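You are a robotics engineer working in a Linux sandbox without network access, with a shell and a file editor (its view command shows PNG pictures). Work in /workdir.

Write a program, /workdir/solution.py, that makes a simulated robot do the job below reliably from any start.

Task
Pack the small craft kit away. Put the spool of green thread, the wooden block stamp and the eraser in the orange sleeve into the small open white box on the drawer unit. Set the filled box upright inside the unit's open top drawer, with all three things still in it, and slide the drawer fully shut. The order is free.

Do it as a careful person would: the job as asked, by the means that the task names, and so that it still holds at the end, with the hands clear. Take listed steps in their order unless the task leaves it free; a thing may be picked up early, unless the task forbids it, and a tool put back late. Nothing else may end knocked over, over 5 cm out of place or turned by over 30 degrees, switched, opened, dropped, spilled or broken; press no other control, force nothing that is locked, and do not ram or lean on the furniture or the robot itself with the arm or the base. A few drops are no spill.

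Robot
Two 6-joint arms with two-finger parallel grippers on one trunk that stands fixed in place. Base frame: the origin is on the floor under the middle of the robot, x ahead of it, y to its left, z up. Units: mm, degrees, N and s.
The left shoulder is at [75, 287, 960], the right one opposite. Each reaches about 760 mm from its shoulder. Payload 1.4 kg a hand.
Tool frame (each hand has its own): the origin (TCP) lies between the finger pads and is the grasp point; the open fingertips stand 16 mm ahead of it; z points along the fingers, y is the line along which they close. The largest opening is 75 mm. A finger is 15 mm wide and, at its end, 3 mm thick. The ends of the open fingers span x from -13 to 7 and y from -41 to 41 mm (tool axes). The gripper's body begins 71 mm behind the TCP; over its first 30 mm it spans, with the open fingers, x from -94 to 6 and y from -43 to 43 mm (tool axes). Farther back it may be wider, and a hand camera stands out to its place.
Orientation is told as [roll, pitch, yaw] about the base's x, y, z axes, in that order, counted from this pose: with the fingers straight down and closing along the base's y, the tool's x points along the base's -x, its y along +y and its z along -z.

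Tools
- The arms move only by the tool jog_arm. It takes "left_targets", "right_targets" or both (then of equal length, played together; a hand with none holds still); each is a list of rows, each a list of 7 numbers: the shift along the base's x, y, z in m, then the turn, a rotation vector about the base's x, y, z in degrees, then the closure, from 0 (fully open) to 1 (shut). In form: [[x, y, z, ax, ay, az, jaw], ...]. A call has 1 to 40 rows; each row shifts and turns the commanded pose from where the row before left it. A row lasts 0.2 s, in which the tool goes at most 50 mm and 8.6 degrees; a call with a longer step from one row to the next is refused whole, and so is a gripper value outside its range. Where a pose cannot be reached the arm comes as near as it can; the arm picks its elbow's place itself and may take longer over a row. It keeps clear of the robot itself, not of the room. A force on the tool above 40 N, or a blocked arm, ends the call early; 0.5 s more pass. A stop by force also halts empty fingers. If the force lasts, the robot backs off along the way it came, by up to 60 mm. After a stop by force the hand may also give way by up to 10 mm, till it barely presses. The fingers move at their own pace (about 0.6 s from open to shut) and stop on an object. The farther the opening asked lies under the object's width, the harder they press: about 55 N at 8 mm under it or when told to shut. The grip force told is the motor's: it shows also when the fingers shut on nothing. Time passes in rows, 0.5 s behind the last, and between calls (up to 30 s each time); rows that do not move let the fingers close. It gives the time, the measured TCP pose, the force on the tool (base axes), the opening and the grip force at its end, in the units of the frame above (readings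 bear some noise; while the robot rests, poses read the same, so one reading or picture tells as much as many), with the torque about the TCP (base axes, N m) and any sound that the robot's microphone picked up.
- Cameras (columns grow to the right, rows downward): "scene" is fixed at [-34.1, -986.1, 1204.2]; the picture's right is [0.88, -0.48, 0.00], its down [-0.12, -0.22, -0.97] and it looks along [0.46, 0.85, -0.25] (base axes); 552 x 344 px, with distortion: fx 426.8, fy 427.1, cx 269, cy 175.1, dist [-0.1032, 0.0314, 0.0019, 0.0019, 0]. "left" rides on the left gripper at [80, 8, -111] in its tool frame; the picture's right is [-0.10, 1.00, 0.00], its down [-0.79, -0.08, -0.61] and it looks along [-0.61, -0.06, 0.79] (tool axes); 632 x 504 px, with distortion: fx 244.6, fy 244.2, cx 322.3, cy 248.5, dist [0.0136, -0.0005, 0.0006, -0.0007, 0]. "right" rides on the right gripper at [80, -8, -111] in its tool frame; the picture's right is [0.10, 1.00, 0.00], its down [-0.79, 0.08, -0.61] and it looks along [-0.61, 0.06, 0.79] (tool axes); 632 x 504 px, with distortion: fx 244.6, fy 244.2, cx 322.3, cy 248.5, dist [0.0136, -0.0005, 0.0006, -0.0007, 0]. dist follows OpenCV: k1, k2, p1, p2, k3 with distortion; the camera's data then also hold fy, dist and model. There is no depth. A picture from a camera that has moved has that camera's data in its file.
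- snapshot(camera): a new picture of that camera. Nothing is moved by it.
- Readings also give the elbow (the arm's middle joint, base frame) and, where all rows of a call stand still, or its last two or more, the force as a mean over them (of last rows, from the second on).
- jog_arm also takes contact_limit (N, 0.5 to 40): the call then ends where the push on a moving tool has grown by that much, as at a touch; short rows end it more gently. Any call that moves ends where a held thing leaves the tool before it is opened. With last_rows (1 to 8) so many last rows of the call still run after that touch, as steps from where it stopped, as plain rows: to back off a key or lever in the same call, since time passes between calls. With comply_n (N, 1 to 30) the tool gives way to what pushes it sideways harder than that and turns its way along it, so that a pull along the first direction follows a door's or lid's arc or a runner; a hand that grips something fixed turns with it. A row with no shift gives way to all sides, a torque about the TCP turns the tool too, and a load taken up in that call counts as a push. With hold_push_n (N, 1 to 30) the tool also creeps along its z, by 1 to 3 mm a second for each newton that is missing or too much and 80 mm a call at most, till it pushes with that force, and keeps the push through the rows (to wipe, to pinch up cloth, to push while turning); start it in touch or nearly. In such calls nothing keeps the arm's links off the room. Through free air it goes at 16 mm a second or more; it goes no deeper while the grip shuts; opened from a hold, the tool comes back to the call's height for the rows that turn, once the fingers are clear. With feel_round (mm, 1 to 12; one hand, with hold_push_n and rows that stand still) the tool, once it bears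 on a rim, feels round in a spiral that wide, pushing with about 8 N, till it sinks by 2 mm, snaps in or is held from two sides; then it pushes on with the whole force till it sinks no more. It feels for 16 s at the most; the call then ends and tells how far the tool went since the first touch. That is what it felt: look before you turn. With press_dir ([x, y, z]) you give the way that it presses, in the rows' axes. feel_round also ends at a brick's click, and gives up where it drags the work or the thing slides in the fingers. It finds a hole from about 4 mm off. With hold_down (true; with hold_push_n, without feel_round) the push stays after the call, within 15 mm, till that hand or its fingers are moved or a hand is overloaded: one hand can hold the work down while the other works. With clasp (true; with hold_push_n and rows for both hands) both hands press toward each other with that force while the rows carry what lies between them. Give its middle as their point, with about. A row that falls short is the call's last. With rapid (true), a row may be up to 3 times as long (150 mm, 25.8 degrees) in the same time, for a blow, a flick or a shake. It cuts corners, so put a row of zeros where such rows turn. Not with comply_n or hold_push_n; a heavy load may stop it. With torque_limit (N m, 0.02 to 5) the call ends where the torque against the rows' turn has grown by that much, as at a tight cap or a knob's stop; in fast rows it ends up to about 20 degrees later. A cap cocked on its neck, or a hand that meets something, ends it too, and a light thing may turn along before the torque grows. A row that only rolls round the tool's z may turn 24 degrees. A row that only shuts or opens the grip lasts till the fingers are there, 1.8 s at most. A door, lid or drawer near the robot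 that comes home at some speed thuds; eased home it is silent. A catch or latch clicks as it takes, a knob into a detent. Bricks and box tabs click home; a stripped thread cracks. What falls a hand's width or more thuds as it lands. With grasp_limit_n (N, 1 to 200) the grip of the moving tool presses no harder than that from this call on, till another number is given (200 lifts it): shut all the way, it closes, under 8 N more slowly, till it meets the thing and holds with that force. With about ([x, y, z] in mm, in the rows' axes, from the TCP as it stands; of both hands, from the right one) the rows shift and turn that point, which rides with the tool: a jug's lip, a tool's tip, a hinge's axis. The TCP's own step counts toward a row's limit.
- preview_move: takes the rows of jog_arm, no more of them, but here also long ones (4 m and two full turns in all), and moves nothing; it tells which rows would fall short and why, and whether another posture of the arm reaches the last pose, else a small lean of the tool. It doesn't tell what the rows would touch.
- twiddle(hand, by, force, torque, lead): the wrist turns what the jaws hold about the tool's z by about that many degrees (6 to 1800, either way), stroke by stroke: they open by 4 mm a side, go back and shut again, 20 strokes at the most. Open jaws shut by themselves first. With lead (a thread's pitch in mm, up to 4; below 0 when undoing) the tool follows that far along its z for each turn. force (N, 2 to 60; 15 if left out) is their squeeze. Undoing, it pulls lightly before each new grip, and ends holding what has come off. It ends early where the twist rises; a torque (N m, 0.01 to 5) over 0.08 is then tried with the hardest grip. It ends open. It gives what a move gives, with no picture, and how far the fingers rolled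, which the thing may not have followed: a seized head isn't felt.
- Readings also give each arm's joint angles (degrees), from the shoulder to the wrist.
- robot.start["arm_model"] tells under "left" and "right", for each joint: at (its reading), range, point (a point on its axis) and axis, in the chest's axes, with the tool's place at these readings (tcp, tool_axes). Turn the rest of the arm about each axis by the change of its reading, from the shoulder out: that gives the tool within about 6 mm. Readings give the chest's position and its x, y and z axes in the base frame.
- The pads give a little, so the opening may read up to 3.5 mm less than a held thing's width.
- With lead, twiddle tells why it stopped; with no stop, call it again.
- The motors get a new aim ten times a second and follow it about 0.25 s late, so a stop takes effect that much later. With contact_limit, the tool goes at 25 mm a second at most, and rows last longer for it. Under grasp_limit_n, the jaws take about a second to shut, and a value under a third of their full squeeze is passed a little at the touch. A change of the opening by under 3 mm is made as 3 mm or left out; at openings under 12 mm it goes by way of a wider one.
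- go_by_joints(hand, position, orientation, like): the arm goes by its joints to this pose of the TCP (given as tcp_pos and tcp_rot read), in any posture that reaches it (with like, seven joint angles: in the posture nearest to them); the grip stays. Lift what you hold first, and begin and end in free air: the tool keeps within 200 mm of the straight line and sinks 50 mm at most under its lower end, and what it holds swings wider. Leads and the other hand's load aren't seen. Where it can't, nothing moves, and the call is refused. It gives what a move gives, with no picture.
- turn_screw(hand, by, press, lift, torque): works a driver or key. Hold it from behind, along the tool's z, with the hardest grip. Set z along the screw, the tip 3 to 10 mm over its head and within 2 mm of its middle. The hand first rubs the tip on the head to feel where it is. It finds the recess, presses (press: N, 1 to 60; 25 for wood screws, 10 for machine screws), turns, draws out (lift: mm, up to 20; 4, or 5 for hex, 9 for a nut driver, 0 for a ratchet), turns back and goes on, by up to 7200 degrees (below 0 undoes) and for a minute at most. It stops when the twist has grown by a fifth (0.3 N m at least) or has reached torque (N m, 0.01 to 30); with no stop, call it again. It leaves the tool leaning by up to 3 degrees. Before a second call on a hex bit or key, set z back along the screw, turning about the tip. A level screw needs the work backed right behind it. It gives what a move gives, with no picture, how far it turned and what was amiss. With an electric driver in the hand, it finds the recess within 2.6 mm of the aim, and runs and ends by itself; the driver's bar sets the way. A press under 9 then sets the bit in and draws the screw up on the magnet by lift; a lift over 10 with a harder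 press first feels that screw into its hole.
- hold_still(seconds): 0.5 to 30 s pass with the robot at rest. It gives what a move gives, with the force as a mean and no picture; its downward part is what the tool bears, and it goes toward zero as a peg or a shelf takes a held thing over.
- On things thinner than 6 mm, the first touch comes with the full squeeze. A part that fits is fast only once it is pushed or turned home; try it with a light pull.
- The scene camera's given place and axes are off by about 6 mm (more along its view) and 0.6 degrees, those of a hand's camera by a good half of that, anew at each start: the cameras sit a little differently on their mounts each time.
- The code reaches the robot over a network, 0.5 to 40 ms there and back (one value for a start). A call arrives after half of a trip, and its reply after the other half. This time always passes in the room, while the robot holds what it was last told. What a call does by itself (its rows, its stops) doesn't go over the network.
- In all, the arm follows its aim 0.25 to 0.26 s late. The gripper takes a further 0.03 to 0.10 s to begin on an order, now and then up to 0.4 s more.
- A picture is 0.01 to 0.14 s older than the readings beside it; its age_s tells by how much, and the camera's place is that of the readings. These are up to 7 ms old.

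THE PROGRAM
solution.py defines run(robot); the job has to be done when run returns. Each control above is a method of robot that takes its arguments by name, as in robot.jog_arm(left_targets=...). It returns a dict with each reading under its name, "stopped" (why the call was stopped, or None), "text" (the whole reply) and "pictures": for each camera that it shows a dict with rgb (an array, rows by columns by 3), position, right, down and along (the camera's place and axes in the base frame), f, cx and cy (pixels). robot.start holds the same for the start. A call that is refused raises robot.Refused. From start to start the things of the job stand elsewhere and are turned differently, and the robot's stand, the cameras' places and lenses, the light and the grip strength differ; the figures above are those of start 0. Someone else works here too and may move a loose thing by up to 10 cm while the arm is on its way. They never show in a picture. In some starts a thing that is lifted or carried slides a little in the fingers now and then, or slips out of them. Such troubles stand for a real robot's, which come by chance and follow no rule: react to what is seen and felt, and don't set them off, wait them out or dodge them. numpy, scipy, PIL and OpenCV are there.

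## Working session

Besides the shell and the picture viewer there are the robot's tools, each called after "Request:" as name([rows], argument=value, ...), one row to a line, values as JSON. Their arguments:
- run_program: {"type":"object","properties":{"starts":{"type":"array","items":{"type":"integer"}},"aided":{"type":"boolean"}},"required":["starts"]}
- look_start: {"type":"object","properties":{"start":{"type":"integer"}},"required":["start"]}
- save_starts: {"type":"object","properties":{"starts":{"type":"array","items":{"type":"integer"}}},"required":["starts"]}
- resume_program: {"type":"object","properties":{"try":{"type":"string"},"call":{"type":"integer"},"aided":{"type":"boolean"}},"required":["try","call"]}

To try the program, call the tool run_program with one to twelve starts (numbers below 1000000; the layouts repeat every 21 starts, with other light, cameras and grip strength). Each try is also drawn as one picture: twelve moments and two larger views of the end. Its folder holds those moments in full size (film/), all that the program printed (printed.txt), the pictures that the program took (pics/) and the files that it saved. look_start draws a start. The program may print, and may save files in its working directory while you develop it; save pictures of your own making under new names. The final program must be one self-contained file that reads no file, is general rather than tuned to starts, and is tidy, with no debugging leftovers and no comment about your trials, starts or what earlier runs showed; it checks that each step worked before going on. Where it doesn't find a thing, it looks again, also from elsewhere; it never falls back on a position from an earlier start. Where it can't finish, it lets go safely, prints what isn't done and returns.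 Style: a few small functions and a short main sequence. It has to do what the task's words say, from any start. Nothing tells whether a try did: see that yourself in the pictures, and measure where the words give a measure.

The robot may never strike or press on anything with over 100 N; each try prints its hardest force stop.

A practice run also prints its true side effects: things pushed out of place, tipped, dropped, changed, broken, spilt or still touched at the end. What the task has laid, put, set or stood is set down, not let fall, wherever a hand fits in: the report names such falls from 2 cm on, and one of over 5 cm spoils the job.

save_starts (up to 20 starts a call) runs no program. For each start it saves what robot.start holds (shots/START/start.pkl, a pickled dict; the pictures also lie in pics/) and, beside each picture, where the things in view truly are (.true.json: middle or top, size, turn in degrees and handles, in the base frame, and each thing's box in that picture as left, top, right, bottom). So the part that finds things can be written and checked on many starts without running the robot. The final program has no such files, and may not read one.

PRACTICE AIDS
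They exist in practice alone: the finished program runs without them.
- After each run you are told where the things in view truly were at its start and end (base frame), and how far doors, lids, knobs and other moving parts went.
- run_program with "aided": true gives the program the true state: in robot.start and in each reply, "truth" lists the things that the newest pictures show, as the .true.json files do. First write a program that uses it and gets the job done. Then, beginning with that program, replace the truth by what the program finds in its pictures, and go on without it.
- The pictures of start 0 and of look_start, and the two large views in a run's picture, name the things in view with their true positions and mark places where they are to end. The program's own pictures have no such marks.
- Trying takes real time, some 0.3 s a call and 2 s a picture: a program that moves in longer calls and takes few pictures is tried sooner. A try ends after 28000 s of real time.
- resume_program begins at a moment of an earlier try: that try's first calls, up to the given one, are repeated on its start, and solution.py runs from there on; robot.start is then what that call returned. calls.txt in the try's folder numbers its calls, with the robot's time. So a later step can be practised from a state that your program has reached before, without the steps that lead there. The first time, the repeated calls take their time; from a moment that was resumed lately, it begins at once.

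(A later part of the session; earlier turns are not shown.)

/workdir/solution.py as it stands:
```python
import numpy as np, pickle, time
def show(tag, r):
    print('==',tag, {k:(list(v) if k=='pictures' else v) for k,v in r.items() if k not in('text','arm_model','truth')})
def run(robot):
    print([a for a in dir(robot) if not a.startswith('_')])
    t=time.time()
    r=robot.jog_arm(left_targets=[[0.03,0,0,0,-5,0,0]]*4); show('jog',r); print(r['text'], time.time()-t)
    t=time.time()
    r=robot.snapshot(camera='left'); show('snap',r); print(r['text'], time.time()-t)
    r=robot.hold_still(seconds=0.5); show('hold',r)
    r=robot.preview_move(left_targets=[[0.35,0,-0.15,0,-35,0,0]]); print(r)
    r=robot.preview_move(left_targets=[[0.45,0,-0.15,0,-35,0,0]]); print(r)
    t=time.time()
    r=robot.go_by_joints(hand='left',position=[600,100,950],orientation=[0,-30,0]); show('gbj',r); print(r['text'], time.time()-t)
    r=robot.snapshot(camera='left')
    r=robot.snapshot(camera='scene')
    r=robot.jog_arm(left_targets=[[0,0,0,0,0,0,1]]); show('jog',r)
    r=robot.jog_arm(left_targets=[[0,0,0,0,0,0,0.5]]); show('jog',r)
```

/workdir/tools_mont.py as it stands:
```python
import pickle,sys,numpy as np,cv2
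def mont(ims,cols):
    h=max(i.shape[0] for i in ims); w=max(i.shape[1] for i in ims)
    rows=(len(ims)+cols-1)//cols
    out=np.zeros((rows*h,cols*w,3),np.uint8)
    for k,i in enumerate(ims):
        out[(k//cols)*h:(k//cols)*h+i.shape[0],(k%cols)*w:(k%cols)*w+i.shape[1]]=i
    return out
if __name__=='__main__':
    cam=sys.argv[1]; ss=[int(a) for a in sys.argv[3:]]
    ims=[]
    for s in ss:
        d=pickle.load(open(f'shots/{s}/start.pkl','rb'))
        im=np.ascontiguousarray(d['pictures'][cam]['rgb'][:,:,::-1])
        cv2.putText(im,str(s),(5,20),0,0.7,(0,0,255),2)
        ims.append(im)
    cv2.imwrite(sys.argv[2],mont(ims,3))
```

Request:
run_program(starts=[0], aided=true)

```text
start 0: the program crashed; ended at 3 s after 6 calls; force stops 0; side effects: none; picture: runs/003_start0/film.png
truly, at the start (base frame, mm): thread spool middle [699.0, -114.0, 801.0], turned -1.0 degrees; storage box middle [733.0, -1.0, 802.0], turned -165.0 degrees; wood block stamp middle [562.0, -57.0, 793.0], turned -13.0 degrees; eraser middle [708.0, 125.0, 786.0], turned -43.0 degrees; top craft drawer unit drawer inside top [491.0, -30.0, 649.0], turned -90.0 degrees; top craft drawer unit drawer middle [408.0, -30.0, 680.0], slid to 240.0 (shut 0.0, open 335.0); punch plunger middle [409.0, -380.0, 800.0], slid to -0.0 (shut 0.0, open 16.0); punch lever middle [441.0, -380.0, 808.0], turned to -9.0 degrees (shut -9.0, open 2.0); circle punch middle [441.0, -380.0, 784.0], turned -90.0 degrees
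truly, at the end (base frame, mm): thread spool middle [699.0, -114.0, 801.0], turned -1.0 degrees; storage box middle [733.0, -1.0, 802.0], turned -165.0 degrees; wood block stamp middle [562.0, -57.0, 793.0], turned -13.0 degrees; eraser middle [708.0, 125.0, 786.0], turned -43.0 degrees; top craft drawer unit drawer inside top [491.0, -30.0, 649.0], turned -90.0 degrees; top craft drawer unit drawer middle [408.0, -30.0, 680.0], slid to 240.0 (shut 0.0, open 335.0); punch plunger middle [409.0, -380.0, 800.0], slid to -0.0 (shut 0.0, open 16.0); punch lever middle [441.0, -380.0, 808.0], turned to -9.0 degrees (shut -9.0, open 2.0); circle punch middle [441.0, -380.0, 784.0], turned -90.0 degrees
truly, parts that move: top craft drawer unit drawer slides from 0 (shut) to 335 (open) mm: 240 at the start, 240 to 240 on the way, 240 at the end; punch plunger slides from 0 (shut) to 16 (open) mm: -0 at the start, -0 to -0 on the way, -0 at the end; punch lever turns from -9 (shut) to 2 (open) degrees: -9 at the start, -9 to -9 on the way, -9 at the end
': [60.0, 118.0, 48.0], 'yaw': -90.0, 'tilt': 0, 'foot_top_z': [760.0, 808.0]}], 'pictures': {}}
{'stopped': None, 'text': 'left hand would fall short: row 1 (row 1: the arm is stretched; short by 180.0 mm and 13.0 degrees; no clear posture reaches the last pose from here)', 'left hand would fall short': 'row 1 (row 1: the arm is stretched; short by 180.0 mm and 13.0 degrees; no clear posture reaches the last pose from here)', 'truth': [{'name': 'thread spool', 'centre': [699.0, -114.0, 801.0], 'size': [28.0, 28.0, 43.0], 'yaw': -1.0, 'tilt': 0, 'foot_top_z': [780.0, 823.0]}, {'name': 'storage box', 'centre': [733.0, -1.0, 802.0], 'size': [130.0, 100.0, 45.0], 'yaw': -165.0, 'tilt': 0, 'foot_top_z': [780.0, 825.0]}, {'name':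 'wood block stamp', 'centre': [562.0, -57.0, 793.0], 'size': [54.0, 32.0, 27.0], 'yaw': -13.0, 'tilt': 0, 'foot_top_z': [780.0, 807.0]}, {'name': 'eraser', 'centre': [708.0, 125.0, 786.0], 'size': [62.0, 22.0, 12.0], 'yaw': -43.0, 'tilt': 0, 'foot_top_z': [780.0, 792.0]}, {'name': 'top craft drawer unit drawer inside', 'top': [491.0, -30.0, 649.0], 'size': [320.0, 362.0], 'yaw': -90.0}, {'name': 'top craft drawer unit drawer', 'centre': [408.0, -30.0, 680.0], 'handles': [[250.0, -30.0, 699.0]], 'moves': 'slides', 'axis': [-1.0, 0.0, 0.0], 'now': 240.0, 'shut_open': [0.0, 335.0]}, {'name': 'punch plunger', 'centre': [409.0, -380.0, 800.0], 'moves': 'slides', 'axis': [0.0, 0.0, -1.0], 'now': -0.0, 'shut_open': [0.0, 16.0]}, {'name': 'punch lever', 'centre': [441.0, -380.0, 808.0], 'handles': [[402.0, -380.0, 818.0]], 'moves': 'turns', 'axis': [0.0, -1.0, 0.0], 'pivot': [488.0, -380.0, 800.0], 'now': -9.0, 'shut_open': [-9.0, 2.0]}, {'name': 'circle punch', 'centre': [441.0, -380.0, 784.0], 'size': [60.0, 118.0, 48.0], 'yaw': -90.0, 'tilt': 0, 'foot_top_z': [760.0, 808.0]}], 'pictures': {}}
Traceback (most recent call last):
  File "solution.py", line 14, in run
    r=robot.go_by_joints(hand='left',position=[600,100,950],orientation=[0,-30,0]); show('gbj',r); print(r['text'], time.time()-t)
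Refused: it found no way there; nothing moved
```

```bash
cd /workdir; ls -R runs/003_start0 | head -40; cat runs/003_start0/calls.txt; sed 's/'"'"'truth.*//' runs/003_start0/printed.txt | cut -c1-900 | head -80
```

```text
runs/003_start0:
calls.txt
film
film.png
pics
printed.txt
solution.py

runs/003_start0/film:
00_0s.png
01_0s.png
02_0s.png
03_0s.png
04_0s.png
05_0s.png
06_3s.png
07_3s.png
08_3s.png
09_3s.png
10_3s.png
11_3s.png

runs/003_start0/pics:
000_left.json
000_left.png
000_right.json
000_right.png
000_scene.json
000_scene.png
002_left.json
002_left.png
1 1.5 s jog_arm
2 1.5 s snapshot
3 2.5 s hold_still
4 2.6 s preview_move
5 2.6 s preview_move
['Refused', 'start']
== jog {'stopped': None, 'time_s': 1.5, 'left_tcp_pos': [374.3, 93.8, 1017.7], 'left_tcp_rot': [-0.3, -20.1, 0.0], 'left_contact_force': [0.9, -2.5, 0.9], 'left_ft_torque': [-0.04, 0.09, 0.01], 'left_finger_gap': 75.0, 'left_finger_force': 0.0, 'left_joint angles': [34.5, 16.0, 0.0, 77.3, 69.7, 101.0, 32.8], 'left_elbow': [136.0, 247.9, 1213.9], 'right_tcp_pos': [288.8, -165.4, 1016.0], 'right_tcp_rot': [0.4, 0.0, 0.2], 'right_contact_force': [-0.9, -1.0, 0.5], 'right_ft_torque': [-0.01, 0.0, 0.02], 'right_finger_gap': 75.0, 'right_finger_force': 0.1, 'right_joint angles': [26.1, 7.4, 0.0, 88.5, 83.9, 89.6, 25.9], 'right_elbow': [108.0, -276.1, 1221.9], "left joints allow a turn about the tool's z of": [160.0, -80.0], 'chest position': [-0.1, 0.0, 960.0], 'chest axes': [[1.0, 0.0, 0.0], [0.0, 1.0, 0.0], [0.0, 0.0, 1.0]], 'pictures': []}
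time_s: 1.5
left_tcp_pos: [374.3, 93.8, 1017.7]
left_tcp_rot: [-0.3, -20.1, 0.0]
left_contact_force: [0.9, -2.5, 0.9]
left_ft_torque: [-0.04, 0.09, 0.01]
left_finger_gap: 75.0
left_finger_force: 0.0
left_joint angles: [34.5, 16.0, 0.0, 77.3, 69.7, 101.0, 32.8]
left_elbow: [136.0, 247.9, 1213.9]
right_tcp_pos: [288.8, -165.4, 1016.0]
right_tcp_rot: [0.4, 0.0, 0.2]
right_contact_force: [-0.9, -1.0, 0.5]
right_ft_torque: [-0.01, 0.0, 0.02]
right_finger_gap: 75.0
right_finger_force: 0.1
right_joint angles: [26.1, 7.4, 0.0, 88.5, 83.9, 89.6, 25.9]
right_elbow: [108.0, -276.1, 1221.9]
left joints allow a turn about the tool's z of: [160.0, -80.0]
chest position: [-0.1, 0.0, 960.0]
chest axes: [[1.0, 0.0, 0.0], [0.0, 1.0, 0.0], [0.0, 0.0, 1.0]] 1.0476465225219727
== snap {'stopped': None, 'taken': '', 'pictures': ['left']}
taken 0.6067318916320801
== hold {'stopped': None, 'time_s': 2.5, 'left_tcp_pos': [374.4, 93.4, 1017.7], 'left_tcp_rot': [-0.4, -20.1, 0.0], 'left_contact_force': [-1.8, 1.5, -0.5], 'left_mean force': [-1.87, 0.92, -1.17], 'left_ft_torque': [-0.03, 0.02, 0.02], 'left_finger_gap': 75.0, 'left_finger_force': 0.1, 'left_joint angles': [34.5, 16.0, 0.0, 77.3, 69.7, 100.9, 32.9], 'left_elbow': [136.0, 247.0, 1213.9], 'right_tcp_pos': [288.8, -165.4, 1016.0], 'right_tcp_rot': [0.4, 0.0, 0.2], 'right_contact_force': [-0.4, -0.5, -0.7], 'right_mean force': [-0.17, -0.07, 0.21], 'right_ft_torque': [0.03, 0.02, 0.02], 'right_finger_gap': 75.0, 'right_finger_force': 0.0, 'right_joint angles': [26.1, 7.3, 0.0, 88.5, 83.9, 89.6, 25.9], 'right_elbow': [108.0, -276.1, 1221.9], 'chest position': [-0.1, 0.0, 960.0], 'chest axes': [[1.0, 0.0, 0.0], [0.0, 1.0, 0.0], [0.0, 0.0, 1.0]], 'pictures': []}
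{'stopped': None, 'text': 'every row is in reach', 'every row is in reach': '', 
{'stopped': None, 'text': 'left hand would fall short: row 1 (row 1: the arm is stretched; short by 180.0 mm and 13.0 degrees; no clear posture reaches the last pose from here)', 'left hand would fall short': 'row 1 (row 1: the arm is stretched; short by 180.0 mm and 13.0 degrees; no clear posture reaches the last pose from here)', 
Traceback (most recent call last):
  File "solution.py", line 14, in run
    r=robot.go_by_joints(hand='left',position=[600,100,950],orientation=[0,-30,0]); show('gbj',r); print(r['text'], time.time()-t)
Refused: it found no way there; nothing moved
```

```bash
cd /workdir; cat > lib0.py <<'E'
import numpy as np, pickle, time, os
from scipy.spatial.transform import Rotation as Rot
R0=np.diag([-1.,1,-1])
def rot_from_rpy(rpy): return Rot.from_euler('xyz',rpy,degrees=True).as_matrix()@R0
def tool_rot(heading,tilt,roll=0):
    return Rot.from_euler('ZYZ',[heading,-tilt,roll],degrees=True).as_matrix()@R0
BASE={'left':np.array([60.,300,960]),'right':np.array([60.,-300,960])}
def ik(hand,p,R):
    w2=np.asarray(p,float)-44*R[:,0]-166.3*R[:,2]-BASE[hand]
    q1=np.arctan2(w2[1],w2[0]); e=np.array([np.cos(q1),np.sin(q1),0]); a=np.array([-e[1],e[0],0])
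    z=R[:,2]; side=np.arcsin(z@a); d=z-(z@a)*a; d/=np.linalg.norm(d)
    w1=w2-74*d; r=w1@e-20; h=w1[2]; L=np.hypot(r,h)
    c=np.clip((L*L-264**2-252.24**2)/(2*264*252.24),-1,1); bend=np.arccos(c)
    q2=np.arctan2(r,h)-np.arctan2(252.24*np.sin(bend),264+252.24*c)
    q3=bend+np.arctan2(60,245)
    q4=np.arctan2(d@e,d[2])%(2*np.pi)-q2-q3
    x0=np.cross(a,d); y0=np.cross(z,x0)
    q6=np.arctan2(R[:,0]@y0,R[:,0]@x0)
    return np.degrees([q1,q2,q3,q4,side,q6]),L
class Arm:
    def __init__(s,robot,hand):
        s.robot=robot; s.hand=hand; s.jaw=0.; s.take(robot.start)
    def take(s,r):
        s.r=r; s.p=np.array(r[s.hand+'_tcp_pos']); s.R=rot_from_rpy(r[s.hand+'_tcp_rot']); s.q=r[s.hand+'_joint angles']
        s.f=np.array(r[s.hand+'_contact_force']); s.gap=r[s.hand+'_finger_gap']
    def rows(s,rows,**k):
        r=s.robot.jog_arm(**{s.hand+'_targets':[[float(v) for v in x] for x in rows]},**k); s.take(r); return r
    def move(s,p,R=None,step=35,astep=6,**k):
        R=s.R if R is None else R
        dp=np.asarray(p,float)-s.p; dr=np.degrees(Rot.from_matrix(R@s.R.T).as_rotvec())
        n=int(max(1,np.ceil(np.linalg.norm(dp)/step),np.ceil(np.linalg.norm(dr)/astep)))
        r=s.rows([[*(dp/n/1000),*(dr/n),s.jaw]]*n,**k)
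        e=np.degrees(Rot.from_matrix(s.R@R.T).as_rotvec())
        print(f'{s.hand} t={r["time_s"]} to {np.round(p)} err {np.round(s.p-p,1)} rot {np.round(e,1)} f {s.f} q {s.q} stop {r["stopped"]}')
        return r
LOG=[]
def snap(robot,arm,cam=None,tag=''):
    cam=cam or arm.hand
    r=robot.snapshot(camera=cam)
    LOG.append(dict(cam=cam,pic=r['pictures'][cam],p=arm.p,R=arm.R,q=arm.q,gap=arm.gap,truth=r.get('truth'),tag=tag,hand=arm.hand))
    pickle.dump(LOG,open('log.pkl','wb'))
    return r['pictures'][cam]
E
python3 - <<'E'
from lib0 import *
np.set_printoptions(precision=1,suppress=True)
print(ik('left',[374.3, 93.8, 1017.7],rot_from_rpy([-0.3, -20.1, 0.0])))
print(ik('right',[288.8, -165.4, 1016.0],rot_from_rpy([0.4,0,0.2])))
for p,h,t,r in [([450,50,950],-20,10,0),([560,0,950],-30,30,0),([600,50,900],-25,40,0),([650,0,870],-25,50,0),([400,0,800],-40,0,0),([400,0,850],-40,0,90),([400,0,850],-40,0,-90),([300,0,900],0,0,0),([700,0,870],-25,60,0)]:
    print(p,ik('left',p,tool_rot(h,t,r)))
E
cat lib0.py > solution.py; cat >> solution.py <<'E'
def run(robot):
    L=Arm(robot,'left'); Rr=Arm(robot,'right')
    for a,o,sg in ((L,Rr,1),(Rr,L,-1)):
        o.move([250,-sg*350,1016],tool_rot(0,0))
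        for p,h,t,r in [([450,50,950],-20,10,0),([560,0,950],-30,30,0),([600,50,900],-25,40,0),([650,0,870],-25,50,0),([700,0,880],-25,60,0),([500,0,900],-25,30,0),([400,0,880],-40,0,0),([400,0,880],-40,0,90),([400,0,880],-40,0,0),([400,0,880],-40,0,-90),([400,0,880],-40,0,0),([330,0,950],0,0,0)]:
            p=np.array(p)*[1,sg,1]
            a.move(p,tool_rot(h*sg,t,r*sg)); a.move(p,tool_rot(h*sg,t,r*sg))
            snap(robot,a)
        for i in range(3): a.move(a.p)
        for j in (0.5,1,0):
            a.jaw=j; a.move(a.p); print(a.gap); snap(robot,a)
E
```

```text
(array([-34.5,  16. ,  77.3,  69.8,  11. , -32.8]), np.float64(439.00175783181487))
(array([26.1,  7.3, 88.6, 83.9,  0.4, 25.9]), np.float64(410.09960097901075))
[450, 50, 950] (array([-32.3,  49.4,  40. ,  80.8,   2.1, -12.1]), np.float64(502.7525472896456))
[560, 0, 950] (array([-31. ,  65.4,  13.8,  70.8,   0.5,  -0.9]), np.float64(529.0257641541443))
[600, 50, 900] (array([-24.8,  50.1,  57.5,  32.4,  -0.1,   0.1]), np.float64(479.1762995462763))
[650, 0, 870] (array([-27.3,  62.9,  46. ,  21.2,   1.8,  -1.5]), np.float64(495.9961552141435))
[400, 0, 800] (array([-41.3,  60.6,  54.4,  65. ,   0. ,  -1.3]), np.float64(484.1249563850835))
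[400, 0, 850] (array([-35.9,  45.5,  70.8,  63.7,   0. , -85.9]), np.float64(453.5899572564309))
[400, 0, 850] (array([-47. ,  46. ,  69.8,  64.1,   0. ,  83. ]), np.float64(455.67481742786623))
[300, 0, 900] (array([-46.6,  33.1,  80. ,  66.9,   0. , -46.6]), np.float64(432.4810717962465))
[700, 0, 870] (array([-25.1,  70.7,  37.3,  11.9,   0.1,  -0.1]), np.float64(505.34899700688004))
```

Request:
run_program(starts=[0], aided=true)

```text
start 0: the program ran to its end; ended at 90 s after 92 calls; force stops 0; side effects: none; picture: runs/004_start0/film.png
truly, at the start (base frame, mm): thread spool middle [699.0, -114.0, 801.0], turned -1.0 degrees; storage box middle [733.0, -1.0, 802.0], turned -165.0 degrees; wood block stamp middle [562.0, -57.0, 793.0], turned -13.0 degrees; eraser middle [708.0, 125.0, 786.0], turned -43.0 degrees; top craft drawer unit drawer inside top [491.0, -30.0, 649.0], turned -90.0 degrees; top craft drawer unit drawer middle [408.0, -30.0, 680.0], slid to 240.0 (shut 0.0, open 335.0); punch plunger middle [409.0, -380.0, 800.0], slid to -0.0 (shut 0.0, open 16.0); punch lever middle [441.0, -380.0, 808.0], turned to -9.0 degrees (shut -9.0, open 2.0); circle punch middle [441.0, -380.0, 784.0], turned -90.0 degrees
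truly, at the end (base frame, mm): thread spool middle [699.0, -114.0, 801.0], turned -1.0 degrees; storage box middle [733.0, -1.0, 802.0], turned -165.0 degrees; wood block stamp middle [562.0, -57.0, 793.0], turned -13.0 degrees; eraser middle [708.0, 125.0, 786.0], turned -43.0 degrees; top craft drawer unit drawer inside top [491.0, -30.0, 649.0], turned -90.0 degrees; top craft drawer unit drawer middle [408.0, -30.0, 680.0], slid to 240.0 (shut 0.0, open 335.0); punch plunger middle [409.0, -380.0, 800.0], slid to -0.0 (shut 0.0, open 16.0); punch lever middle [441.0, -380.0, 808.0], turned to -9.0 degrees (shut -9.0, open 2.0); circle punch middle [441.0, -380.0, 784.0], turned -90.0 degrees
truly, parts that move: top craft drawer unit drawer slides from 0 (shut) to 335 (open) mm: 240 at the start, 240 to 240 on the way, 240 at the end; punch plunger slides from 0 (shut) to 16 (open) mm: -0 at the start, -0 to -0 on the way, -0 at the end; punch lever turns from -9 (shut) to 2 (open) degrees: -9 at the start, -9 to -9 on the way, -9 at the end; press crank turns from 0 (shut) to 360 (open) degrees: 0 at the start, 0 to 0 on the way, 0 at the end; second craft drawer unit drawer slides from 0 (shut) to 335 (open) mm: 0 at the start, 0 to 0 on the way, 0 at the end
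 q [41.2, 57.4, 0.0, 39.8, 82.0, 90.2, 1.8] stop None
right t=63.5 to [400   0 880] err [0.2 0.9 1.4] rot [ 0.1 -0.   0. ] f [0.9 1.4 2.1] q [41.3, 59.1, 0.0, 38.6, 82.1, 89.9, 1.4] stop None
right t=67.5 to [400   0 880] err [ -3.6   0.3 -10.8] rot [0.  1.2 0.7] f [-2.3 -1.9 -1.5] q [35.9, 45.0, 0.0, 67.4, 68.5, 89.3, 85.2] stop None
right t=68.2 to [400   0 880] err [-1.2 -0.3 -3.1] rot [ 0.2  0.2 -0. ] f [-0.8 -1.3 -2.9] q [35.8, 44.0, 0.0, 67.2, 68.8, 89.7, 85.8] stop None
right t=72.1 to [400   0 880] err [ 4.9  0.6 11.8] rot [ 1.4  0.1 -1. ] f [-9.8 -7.8 -1.4] q [40.5, 60.4, 0.0, 33.7, 85.1, 88.9, 1.5] stop None
right t=72.8 to [400   0 880] err [-2.4 -1.2 -8.8] rot [-0.6  1.  -0. ] f [ 1.   0.7 -1.4] q [41.3, 59.9, 0.0, 39.8, 81.6, 89.8, 1.3] stop None
right t=76.7 to [400   0 880] err [ 2.  -0.8 -0.4] rot [ 0.1  0.6 -0.3] f [3.9 6.2 1.1] q [46.5, 45.4, 0.0, 64.0, 70.9, 89.6, -83.2] stop None
right t=77.4 to [400   0 880] err [-1.2 -0.1 -0.7] rot [0.  0.3 0.2] f [ 3.8  4.6 -0.4] q [47.0, 44.7, 0.0, 65.5, 70.0, 89.7, -83.3] stop None
right t=81.2 to [400   0 880] err [-1.6  4.5  7.5] rot [-0.2 -0.6  1.1] f [-7.6 -6.7 -2.1] q [42.0, 59.8, 0.0, 36.0, 83.9, 90.5, 0.9] stop None
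right t=82.0 to [400   0 880] err [-1.5 -2.3 -6.9] rot [-0.9  0.6  0.1] f [ 5.5  4.9 -0.1] q [41.3, 59.7, 0.0, 39.6, 81.8, 90.2, 1.2] stop None
right t=84.1 to [330   0 950] err [5.8 0.8 0.1] rot [-0.3 -0.7 -0.7] f [8.  6.  2.8] q [43.5, 39.0, 0.0, 58.9, 81.8, 90.7, 44.1] stop None
right t=84.8 to [330   0 950] err [-1.1 -2.   0.1] rot [-0.2  0.2 -0.3] f [-2.9 -3.1 -2.5] q [43.6, 37.8, 0.0, 61.0, 81.5, 90.0, 43.9] stop None
right t=85.6 to [329.  -2. 950.] err [0.  0.2 0.1] rot [-0.  -0.1 -0. ] f [ 1.5  0.1 -0.1] q [43.6, 37.8, 0.0, 61.0, 81.4, 90.0, 43.9] stop None
right t=86.4 to [329.  -2. 950.] err [0.  0.  0.1] rot [0. 0. 0.] f [ 1.3  1.5 -1.6] q [43.6, 37.8, 0.0, 61.0, 81.4, 90.0, 43.9] stop None
right t=87.1 to [329.  -2. 950.] err [0. 0. 0.] rot [0. 0. 0.] f [ 0.2  1.2 -0.3] q [43.6, 37.8, 0.0, 61.0, 81.4, 90.0, 43.9] stop None
right t=88.0 to [329.  -2. 950.] err [-0.4  0.1  0. ] rot [0.  0.1 0.1] f [ 0.2  0.4 -0.6] q [43.7, 37.8, 0.0, 61.0, 81.5, 90.1, 43.9] stop None
38.0
right t=89.1 to [328.  -2. 950.] err [0.  0.  0.1] rot [-0.1  0.   0. ] f [-0.6 -1.  -1.7] q [43.7, 37.8, 0.0, 61.0, 81.5, 90.1, 43.9] stop None
0.0
right t=90.3 to [328.  -2. 950.] err [-0.1 -0.1  0.1] rot [-0.   0.   0.1] f [-0.3 -1.4 -1.5] q [43.7, 37.8, 0.0, 61.0, 81.5, 90.1, 43.8] stop None
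75.0
```

```bash
cd /workdir; head -40 runs/004_start0/printed.txt | cut -c1-170; ls runs/004_start0 ; python3 - <<'E'
import pickle,cv2,numpy as np
from tools_mont import mont
L=pickle.load(open('runs/004_start0/log.pkl','rb'))
ims=[np.ascontiguousarray(l['pic']['rgb'][:,:,::-1]) for l in L]
for i,m in enumerate(ims): cv2.putText(m,str(i),(5,20),0,0.7,(0,0,255),2)
cv2.imwrite('viz/a.png',mont([ims[i] for i in (0,1,2,3,4,7,11,12,13)],3))
E
```

```text
right t=1.8 to [ 250 -350 1016] err [ 4.  -0.9  0.8] rot [-0.4  0.  -0.2] f [ 1.4  0.1 -1.1] q [-11.8, -5.8, 0.0, 101.7, 84.0, 90.4, -11.6] stop None
left t=3.5 to [450  50 950] err [ 0.1 -1.7  1.2] rot [-0.6 -0.5  0. ] f [-4.8  3.  -1.3] q [32.4, 48.5, 0.0, 41.4, 79.6, 91.9, 12.3] stop None
left t=4.2 to [450  50 950] err [-0.1 -1.2  1.8] rot [-0.2 -0.2  0.1] f [-2.6  1.9 -0.9] q [32.4, 49.5, 0.0, 39.3, 81.2, 92.1, 12.3] stop None
left t=5.2 to [560   0 950] err [-58.8  24.6   8.4] rot [3.8 8.6 5.9] f [-7.   3.4 -2. ] q [32.1, 59.2, 0.0, 20.4, 80.0, 92.3, 7.7] stop None
left t=6.1 to [560   0 950] err [-47.6  20.5  -5.6] rot [3.6 7.7 5. ] f [-4.2  1.4 -0.3] q [31.8, 62.2, 0.0, 18.0, 78.4, 92.2, 6.6] stop None
left t=7.5 to [600  50 900] err [-13.7   9.3 -17.7] rot [2.7 4.4 0.4] f [ 6.5 -3.  -0.1] q [24.8, 51.3, 0.0, 57.2, 36.6, 90.6, -0.3] stop None
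left t=8.3 to [600  50 900] err [ 8.7 -3.  25.7] rot [-1.4 -3.5 -0.2] f [ 2.9 -1.3  2.2] q [24.8, 48.4, 0.0, 56.6, 31.2, 89.9, -0.4] stop None
left t=9.5 to [650   0 870] err [-3.3  3.1  0.1] rot [ 0.1  0.5 -0.3] f [-11.8   5.6   0. ] q [27.1, 61.7, 0.0, 47.8, 21.0, 91.2, 1.3] stop None
left t=10.3 to [650   0 870] err [-1.   1.2  0.5] rot [-0.2 -0.   0.1] f [-7.   4.3  0.3] q [27.2, 62.1, 0.0, 47.4, 20.3, 91.6, 1.6] stop None
left t=11.3 to [700   0 880] err [-2.5 -3.7 -5.6] rot [ 0.2  0.3 -0. ] f [-15.4   7.3  -0.1] q [25.6, 70.7, 0.0, 36.1, 13.7, 90.5, 0.2] stop None
left t=12.0 to [700   0 880] err [ 0.3  0.3 -6. ] rot [0.1 0.2 0.2] f [ 4.8 -4.4 -0.5] q [25.1, 71.0, 0.0, 35.7, 13.6, 90.3, 0.2] stop None
left t=13.8 to [500   0 900] err [ 2.4  1.9 -1.2] rot [-0.   0.6 -0.6] f [ 9.7 -5.7  0.8] q [34.6, 43.7, 0.0, 64.9, 42.2, 94.2, 8.0] stop None
left t=14.5 to [500   0 900] err [-0.1  2.1 -1.2] rot [0.3 0.3 0.1] f [ 7.7 -4.5  0. ] q [35.0, 43.3, 0.0, 65.7, 41.9, 95.2, 8.7] stop None
left t=16.3 to [400   0 880] err [ 2.2 -1.2  9.5] rot [-0.8 -1.7  0.9] f [-4.5  4.4 -0.4] q [41.3, 57.2, 0.0, 40.2, 80.8, 90.6, 2.3] stop None
left t=17.1 to [400   0 880] err [-1.6 -0.1  1.1] rot [-0.   0.6 -0.2] f [-3.5  3.3  0. ] q [41.3, 59.4, 0.0, 38.4, 82.7, 89.6, 1.1] stop None
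left t=21.1 to [400   0 880] err [ -2.9  -1.9 -10.4] rot [ 0.   0.8 -0.7] f [ 9.5 -7.   0. ] q [36.1, 45.1, 0.0, 67.0, 68.5, 89.6, 85.5] stop None
left t=21.8 to [400   0 880] err [-1.3 -0.  -2.3] rot [-0.2  0.3 -0.2] f [ 1.4 -1.9 -1. ] q [35.8, 44.1, 0.0, 67.0, 69.0, 89.6, 85.6] stop None
left t=25.4 to [400   0 880] err [ 5.6  1.7 11.6] rot [-1.3 -0.5  0.9] f [-7.3  6.8 -3.5] q [40.4, 58.8, 0.0, 36.8, 83.2, 89.4, 1.4] stop None
left t=26.2 to [400   0 880] err [-1.6 -0.5 -1.7] rot [0.1 0.4 0.1] f [ 7.9 -6.1  2.1] q [41.4, 59.3, 0.0, 39.0, 82.0, 89.8, 1.4] stop None
left t=30.1 to [400   0 880] err [ 1.2  0.6 -6.8] rot [0.5 0.1 0.2] f [ 8.4 -8.8  0.3] q [46.9, 45.7, 0.0, 65.2, 69.6, 90.3, -82.9] stop None
left t=30.9 to [400   0 880] err [-0.7  0.4 -2.1] rot [ 0.4 -0.  -0.3] f [-1.6  3.7 -0.9] q [47.1, 44.8, 0.0, 65.6, 69.8, 90.2, -83.2] stop None
left t=34.7 to [400   0 880] err [-1.2 -3.  10.6] rot [-0.1 -1.2 -1.1] f [ 3.8 -3.7  2.1] q [42.0, 58.2, 0.0, 38.2, 82.7, 90.7, 0.9] stop None
left t=35.5 to [400   0 880] err [0.1 0.6 2.6] rot [ 0.3 -0.5  0.2] f [ 0.4 -1.   1.7] q [41.4, 58.7, 0.0, 39.1, 82.0, 90.6, 1.6] stop None
left t=37.5 to [330   0 950] err [  2.4   3.  -10.7] rot [0.3 1.1 0.6] f [ 4.5 -3.1  0.4] q [43.0, 39.0, 0.0, 61.7, 80.3, 89.5, 43.5] stop None
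left t=38.2 to [330   0 950] err [-2.4  0.6 -3.3] rot [ 0.1  0.8 -0. ] f [ 0.1  0.8 -2.2] q [43.7, 38.1, 0.0, 61.3, 81.1, 89.5, 43.6] stop None
left t=39.0 to [328.   1. 947.] err [ 0.  -0.6  1. ] rot [-0.  -0.2 -0.1] f [ 0.2 -0.1 -2.2] q [43.8, 38.1, 0.0, 61.1, 81.3, 89.6, 43.7] stop None
left t=39.8 to [328.   0. 948.] err [ 0.  -0.1  0.1] rot [0. 0. 0.] f [ 0.9  1.  -1.2] q [43.8, 38.1, 0.0, 61.1, 81.2, 89.6, 43.7] stop None
left t=40.5 to [328.  -0. 948.] err [0. 0. 0.] rot [0. 0. 0.] f [ 0.3  0.4 -2.6] q [43.8, 38.1, 0.0, 61.1, 81.2, 89.6, 43.7] stop None
left t=41.5 to [328.  -0. 948.] err [-0.5 -0.5  0.6] rot [-0.1 -0.1 -0.1] f [ 3.8 -2.8  1. ] q [43.9, 38.1, 0.0, 61.1, 81.2, 89.6, 43.7] stop None
38.0
left t=42.6 to [327.  -1. 948.] err [ 0.3 -0.3  0.5] rot [-0.2 -0.2  0. ] f [ 2.9 -2.5  0.1] q [43.9, 37.9, 0.0, 61.1, 81.1, 89.7, 43.7] stop None
0.0
left t=44.0 to [327.  -1. 949.] err [ 0.  -0.1 -0.1] rot [-0.1 -0.1  0. ] f [ 3.9 -3.5  1. ] q [43.9, 37.8, 0.0, 61.3, 80.8, 89.7, 43.7] stop None
75.0
left t=46.9 to [ 250  350 1016] err [-0.6 -1.5  2.6] rot [-0.1  0.3  0.1] f [-1.1 -1.7 -2.5] q [-11.7, -6.5, 0.0, 102.0, 84.8, 90.0, -11.7] stop None
right t=49.6 to [450 -50 950] err [-4.7  1.1  3.8] rot [ 0.8 -0.2  0.3] f [-10.1  -8.3  -4.2] q [32.5, 47.2, 0.0, 43.1, 79.3, 91.5, 12.1] stop None
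right t=50.3 to [450 -50 950] err [ 0.1  1.6 -1.1] rot [0.1 0.1 0. ] f [-7.2 -5.1 -3. ] q [32.4, 50.0, 0.0, 39.2, 81.2, 92.0, 12.2] stop None
right t=51.5 to [560   0 950] err [-57.  -23.7   0.1] rot [-4.4  9.  -5.2] f [-1.3 -0.3  0. ] q [32.1, 62.4, 0.0, 15.7, 82.0, 92.2, 7.0] stop None
right t=52.3 to [560   0 950] err [-55.4 -23.9   0.4] rot [-4.2  8.7 -4.9] f [-0.4  0.8  0.7] q [32.0, 62.8, 0.0, 14.9, 82.1, 92.1, 6.5] stop None
right t=53.7 to [600 -50 900] err [ -1.8  -0.9 -14.8] rot [-0.6  0.8 -0.3] f [9.6 5.  0.9] q [24.9, 51.0, 0.0, 58.8, 31.2, 90.4, 0.0] stop None
calls.txt
film
film.png
log.pkl
pics
printed.txt
solution.py
```

View /workdir/viz/a.png

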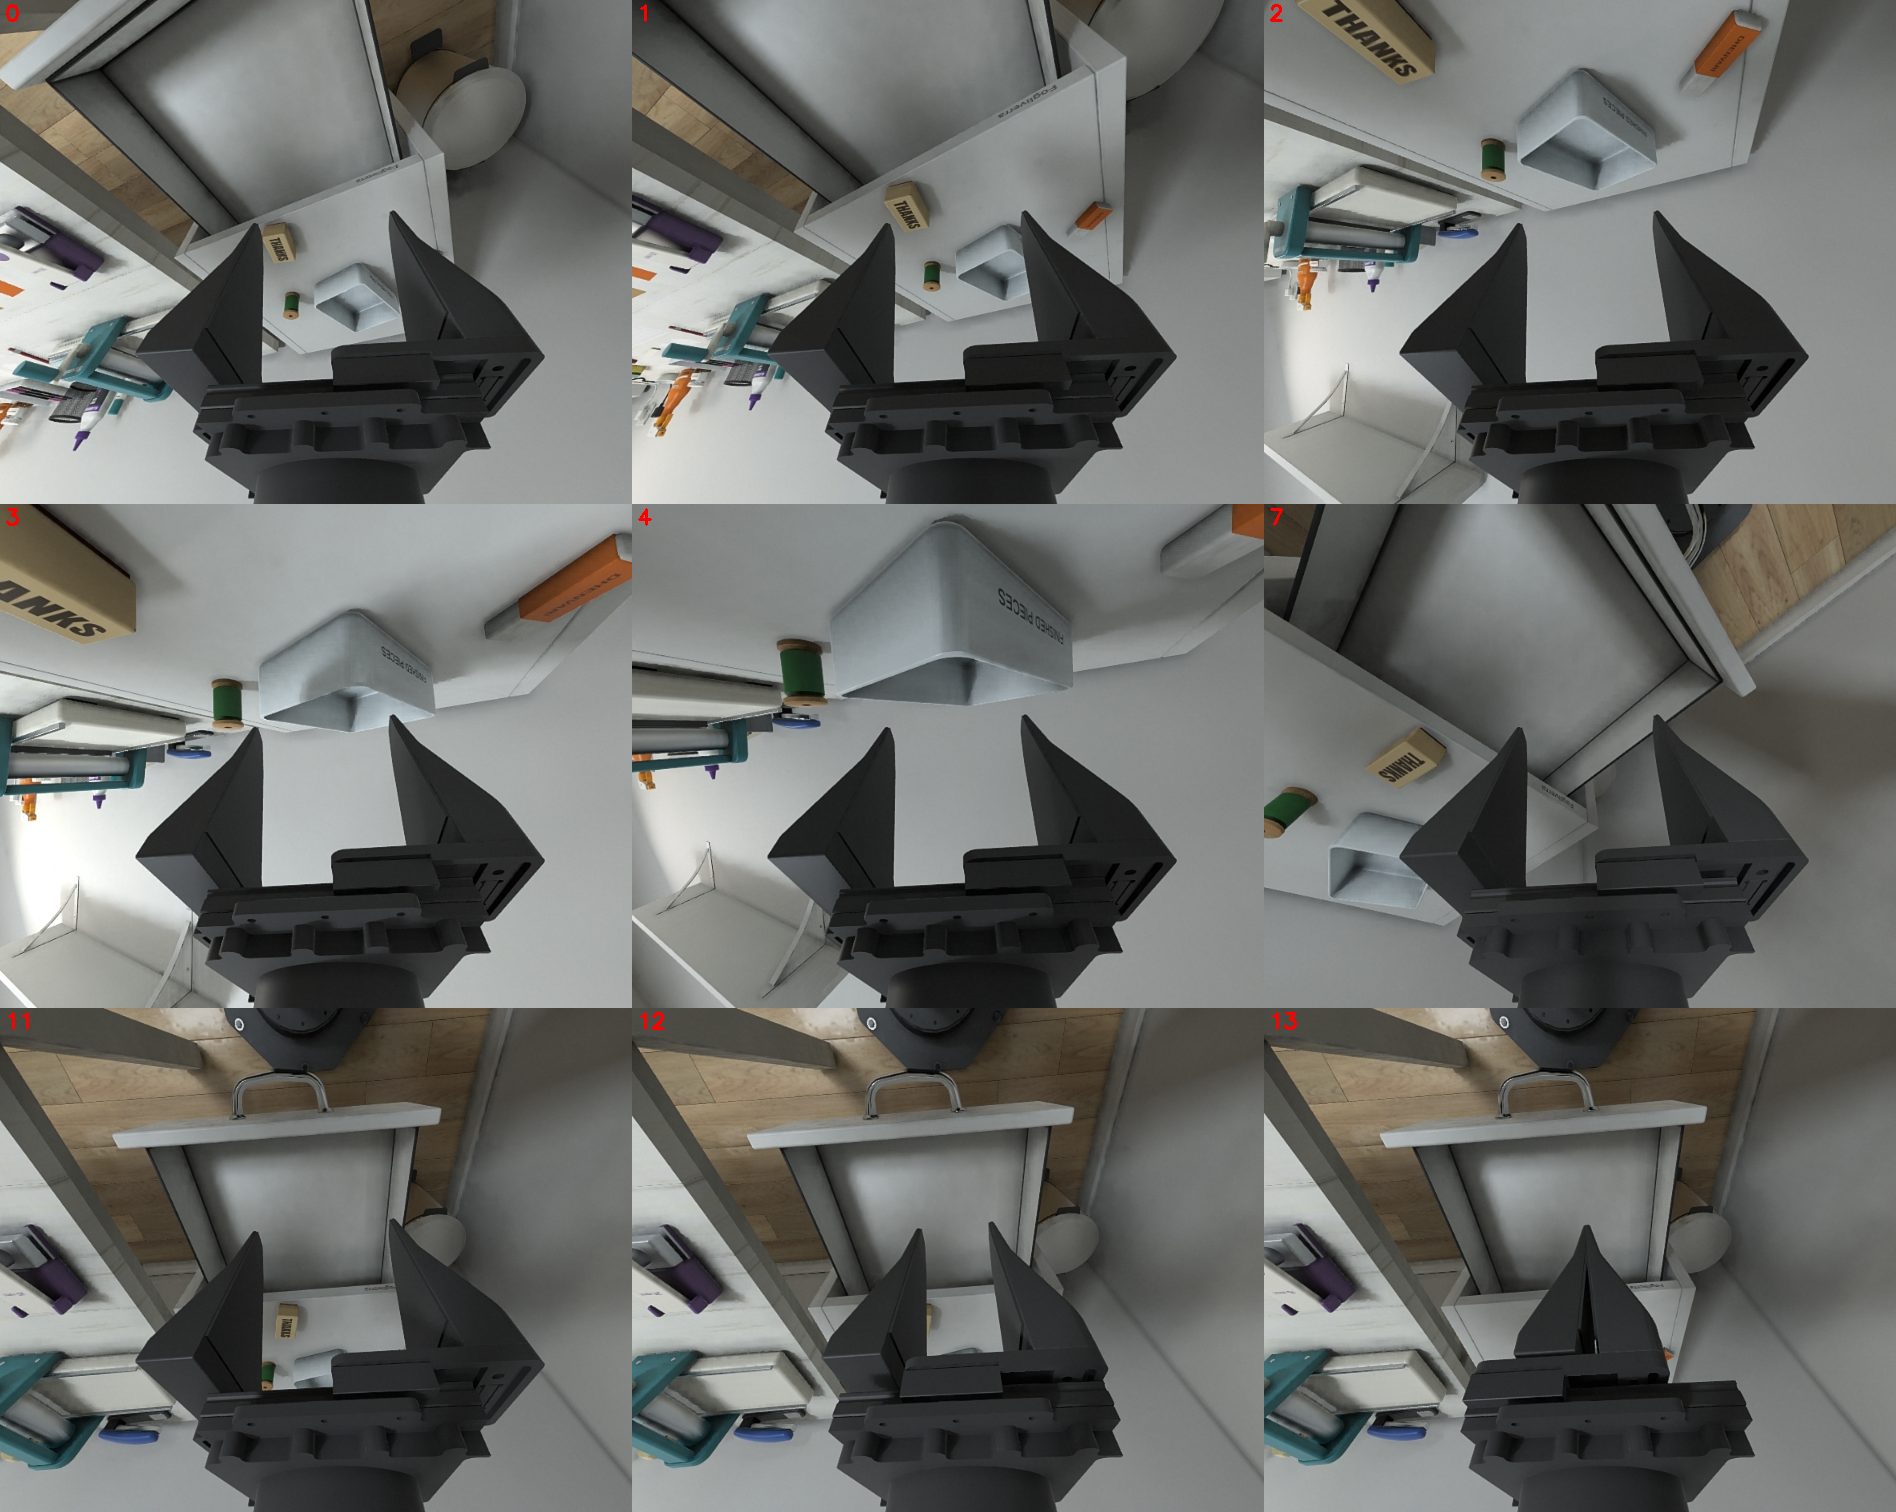

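```bash
cd /workdir; python3 - <<'E'
import pickle,cv2,numpy as np
from tools_mont import mont
def z(im,x0,y0,x1,y1,k):
    o=cv2.resize(np.ascontiguousarray(im[y0:y1,x0:x1,::-1]),None,fx=k,fy=k,interpolation=cv2.INTER_CUBIC)
    for x in range((x0+19)//20*20,x1,20): cv2.line(o,(int((x-x0+.5)*k),0),(int((x-x0+.5)*k),8),(0,0,255),1); cv2.putText(o,str(x),(int((x-x0+.5)*k)-12,20),0,0.4,(0,0,255),1)
    for y in range((y0+19)//20*20,y1,20): cv2.line(o,(0,int((y-y0+.5)*k)),(8,int((y-y0+.5)*k)),(0,0,255),1); cv2.putText(o,str(y),(10,int((y-y0+.5)*k)+4),0,0.4,(0,0,255),1)
    return o
g=lambda s:pickle.load(open(f'shots/{s}/start.pkl','rb'))['pictures']['scene']['rgb']
cv2.imwrite('viz/a.png',mont([z(g(4),150,150,450,344,3),z(g(42),120,60,440,344,2.6),z(g(8),110,150,480,344,2.5),z(g(2),200,80,500,344,3)],2))
E
```

```text
(no output)
```

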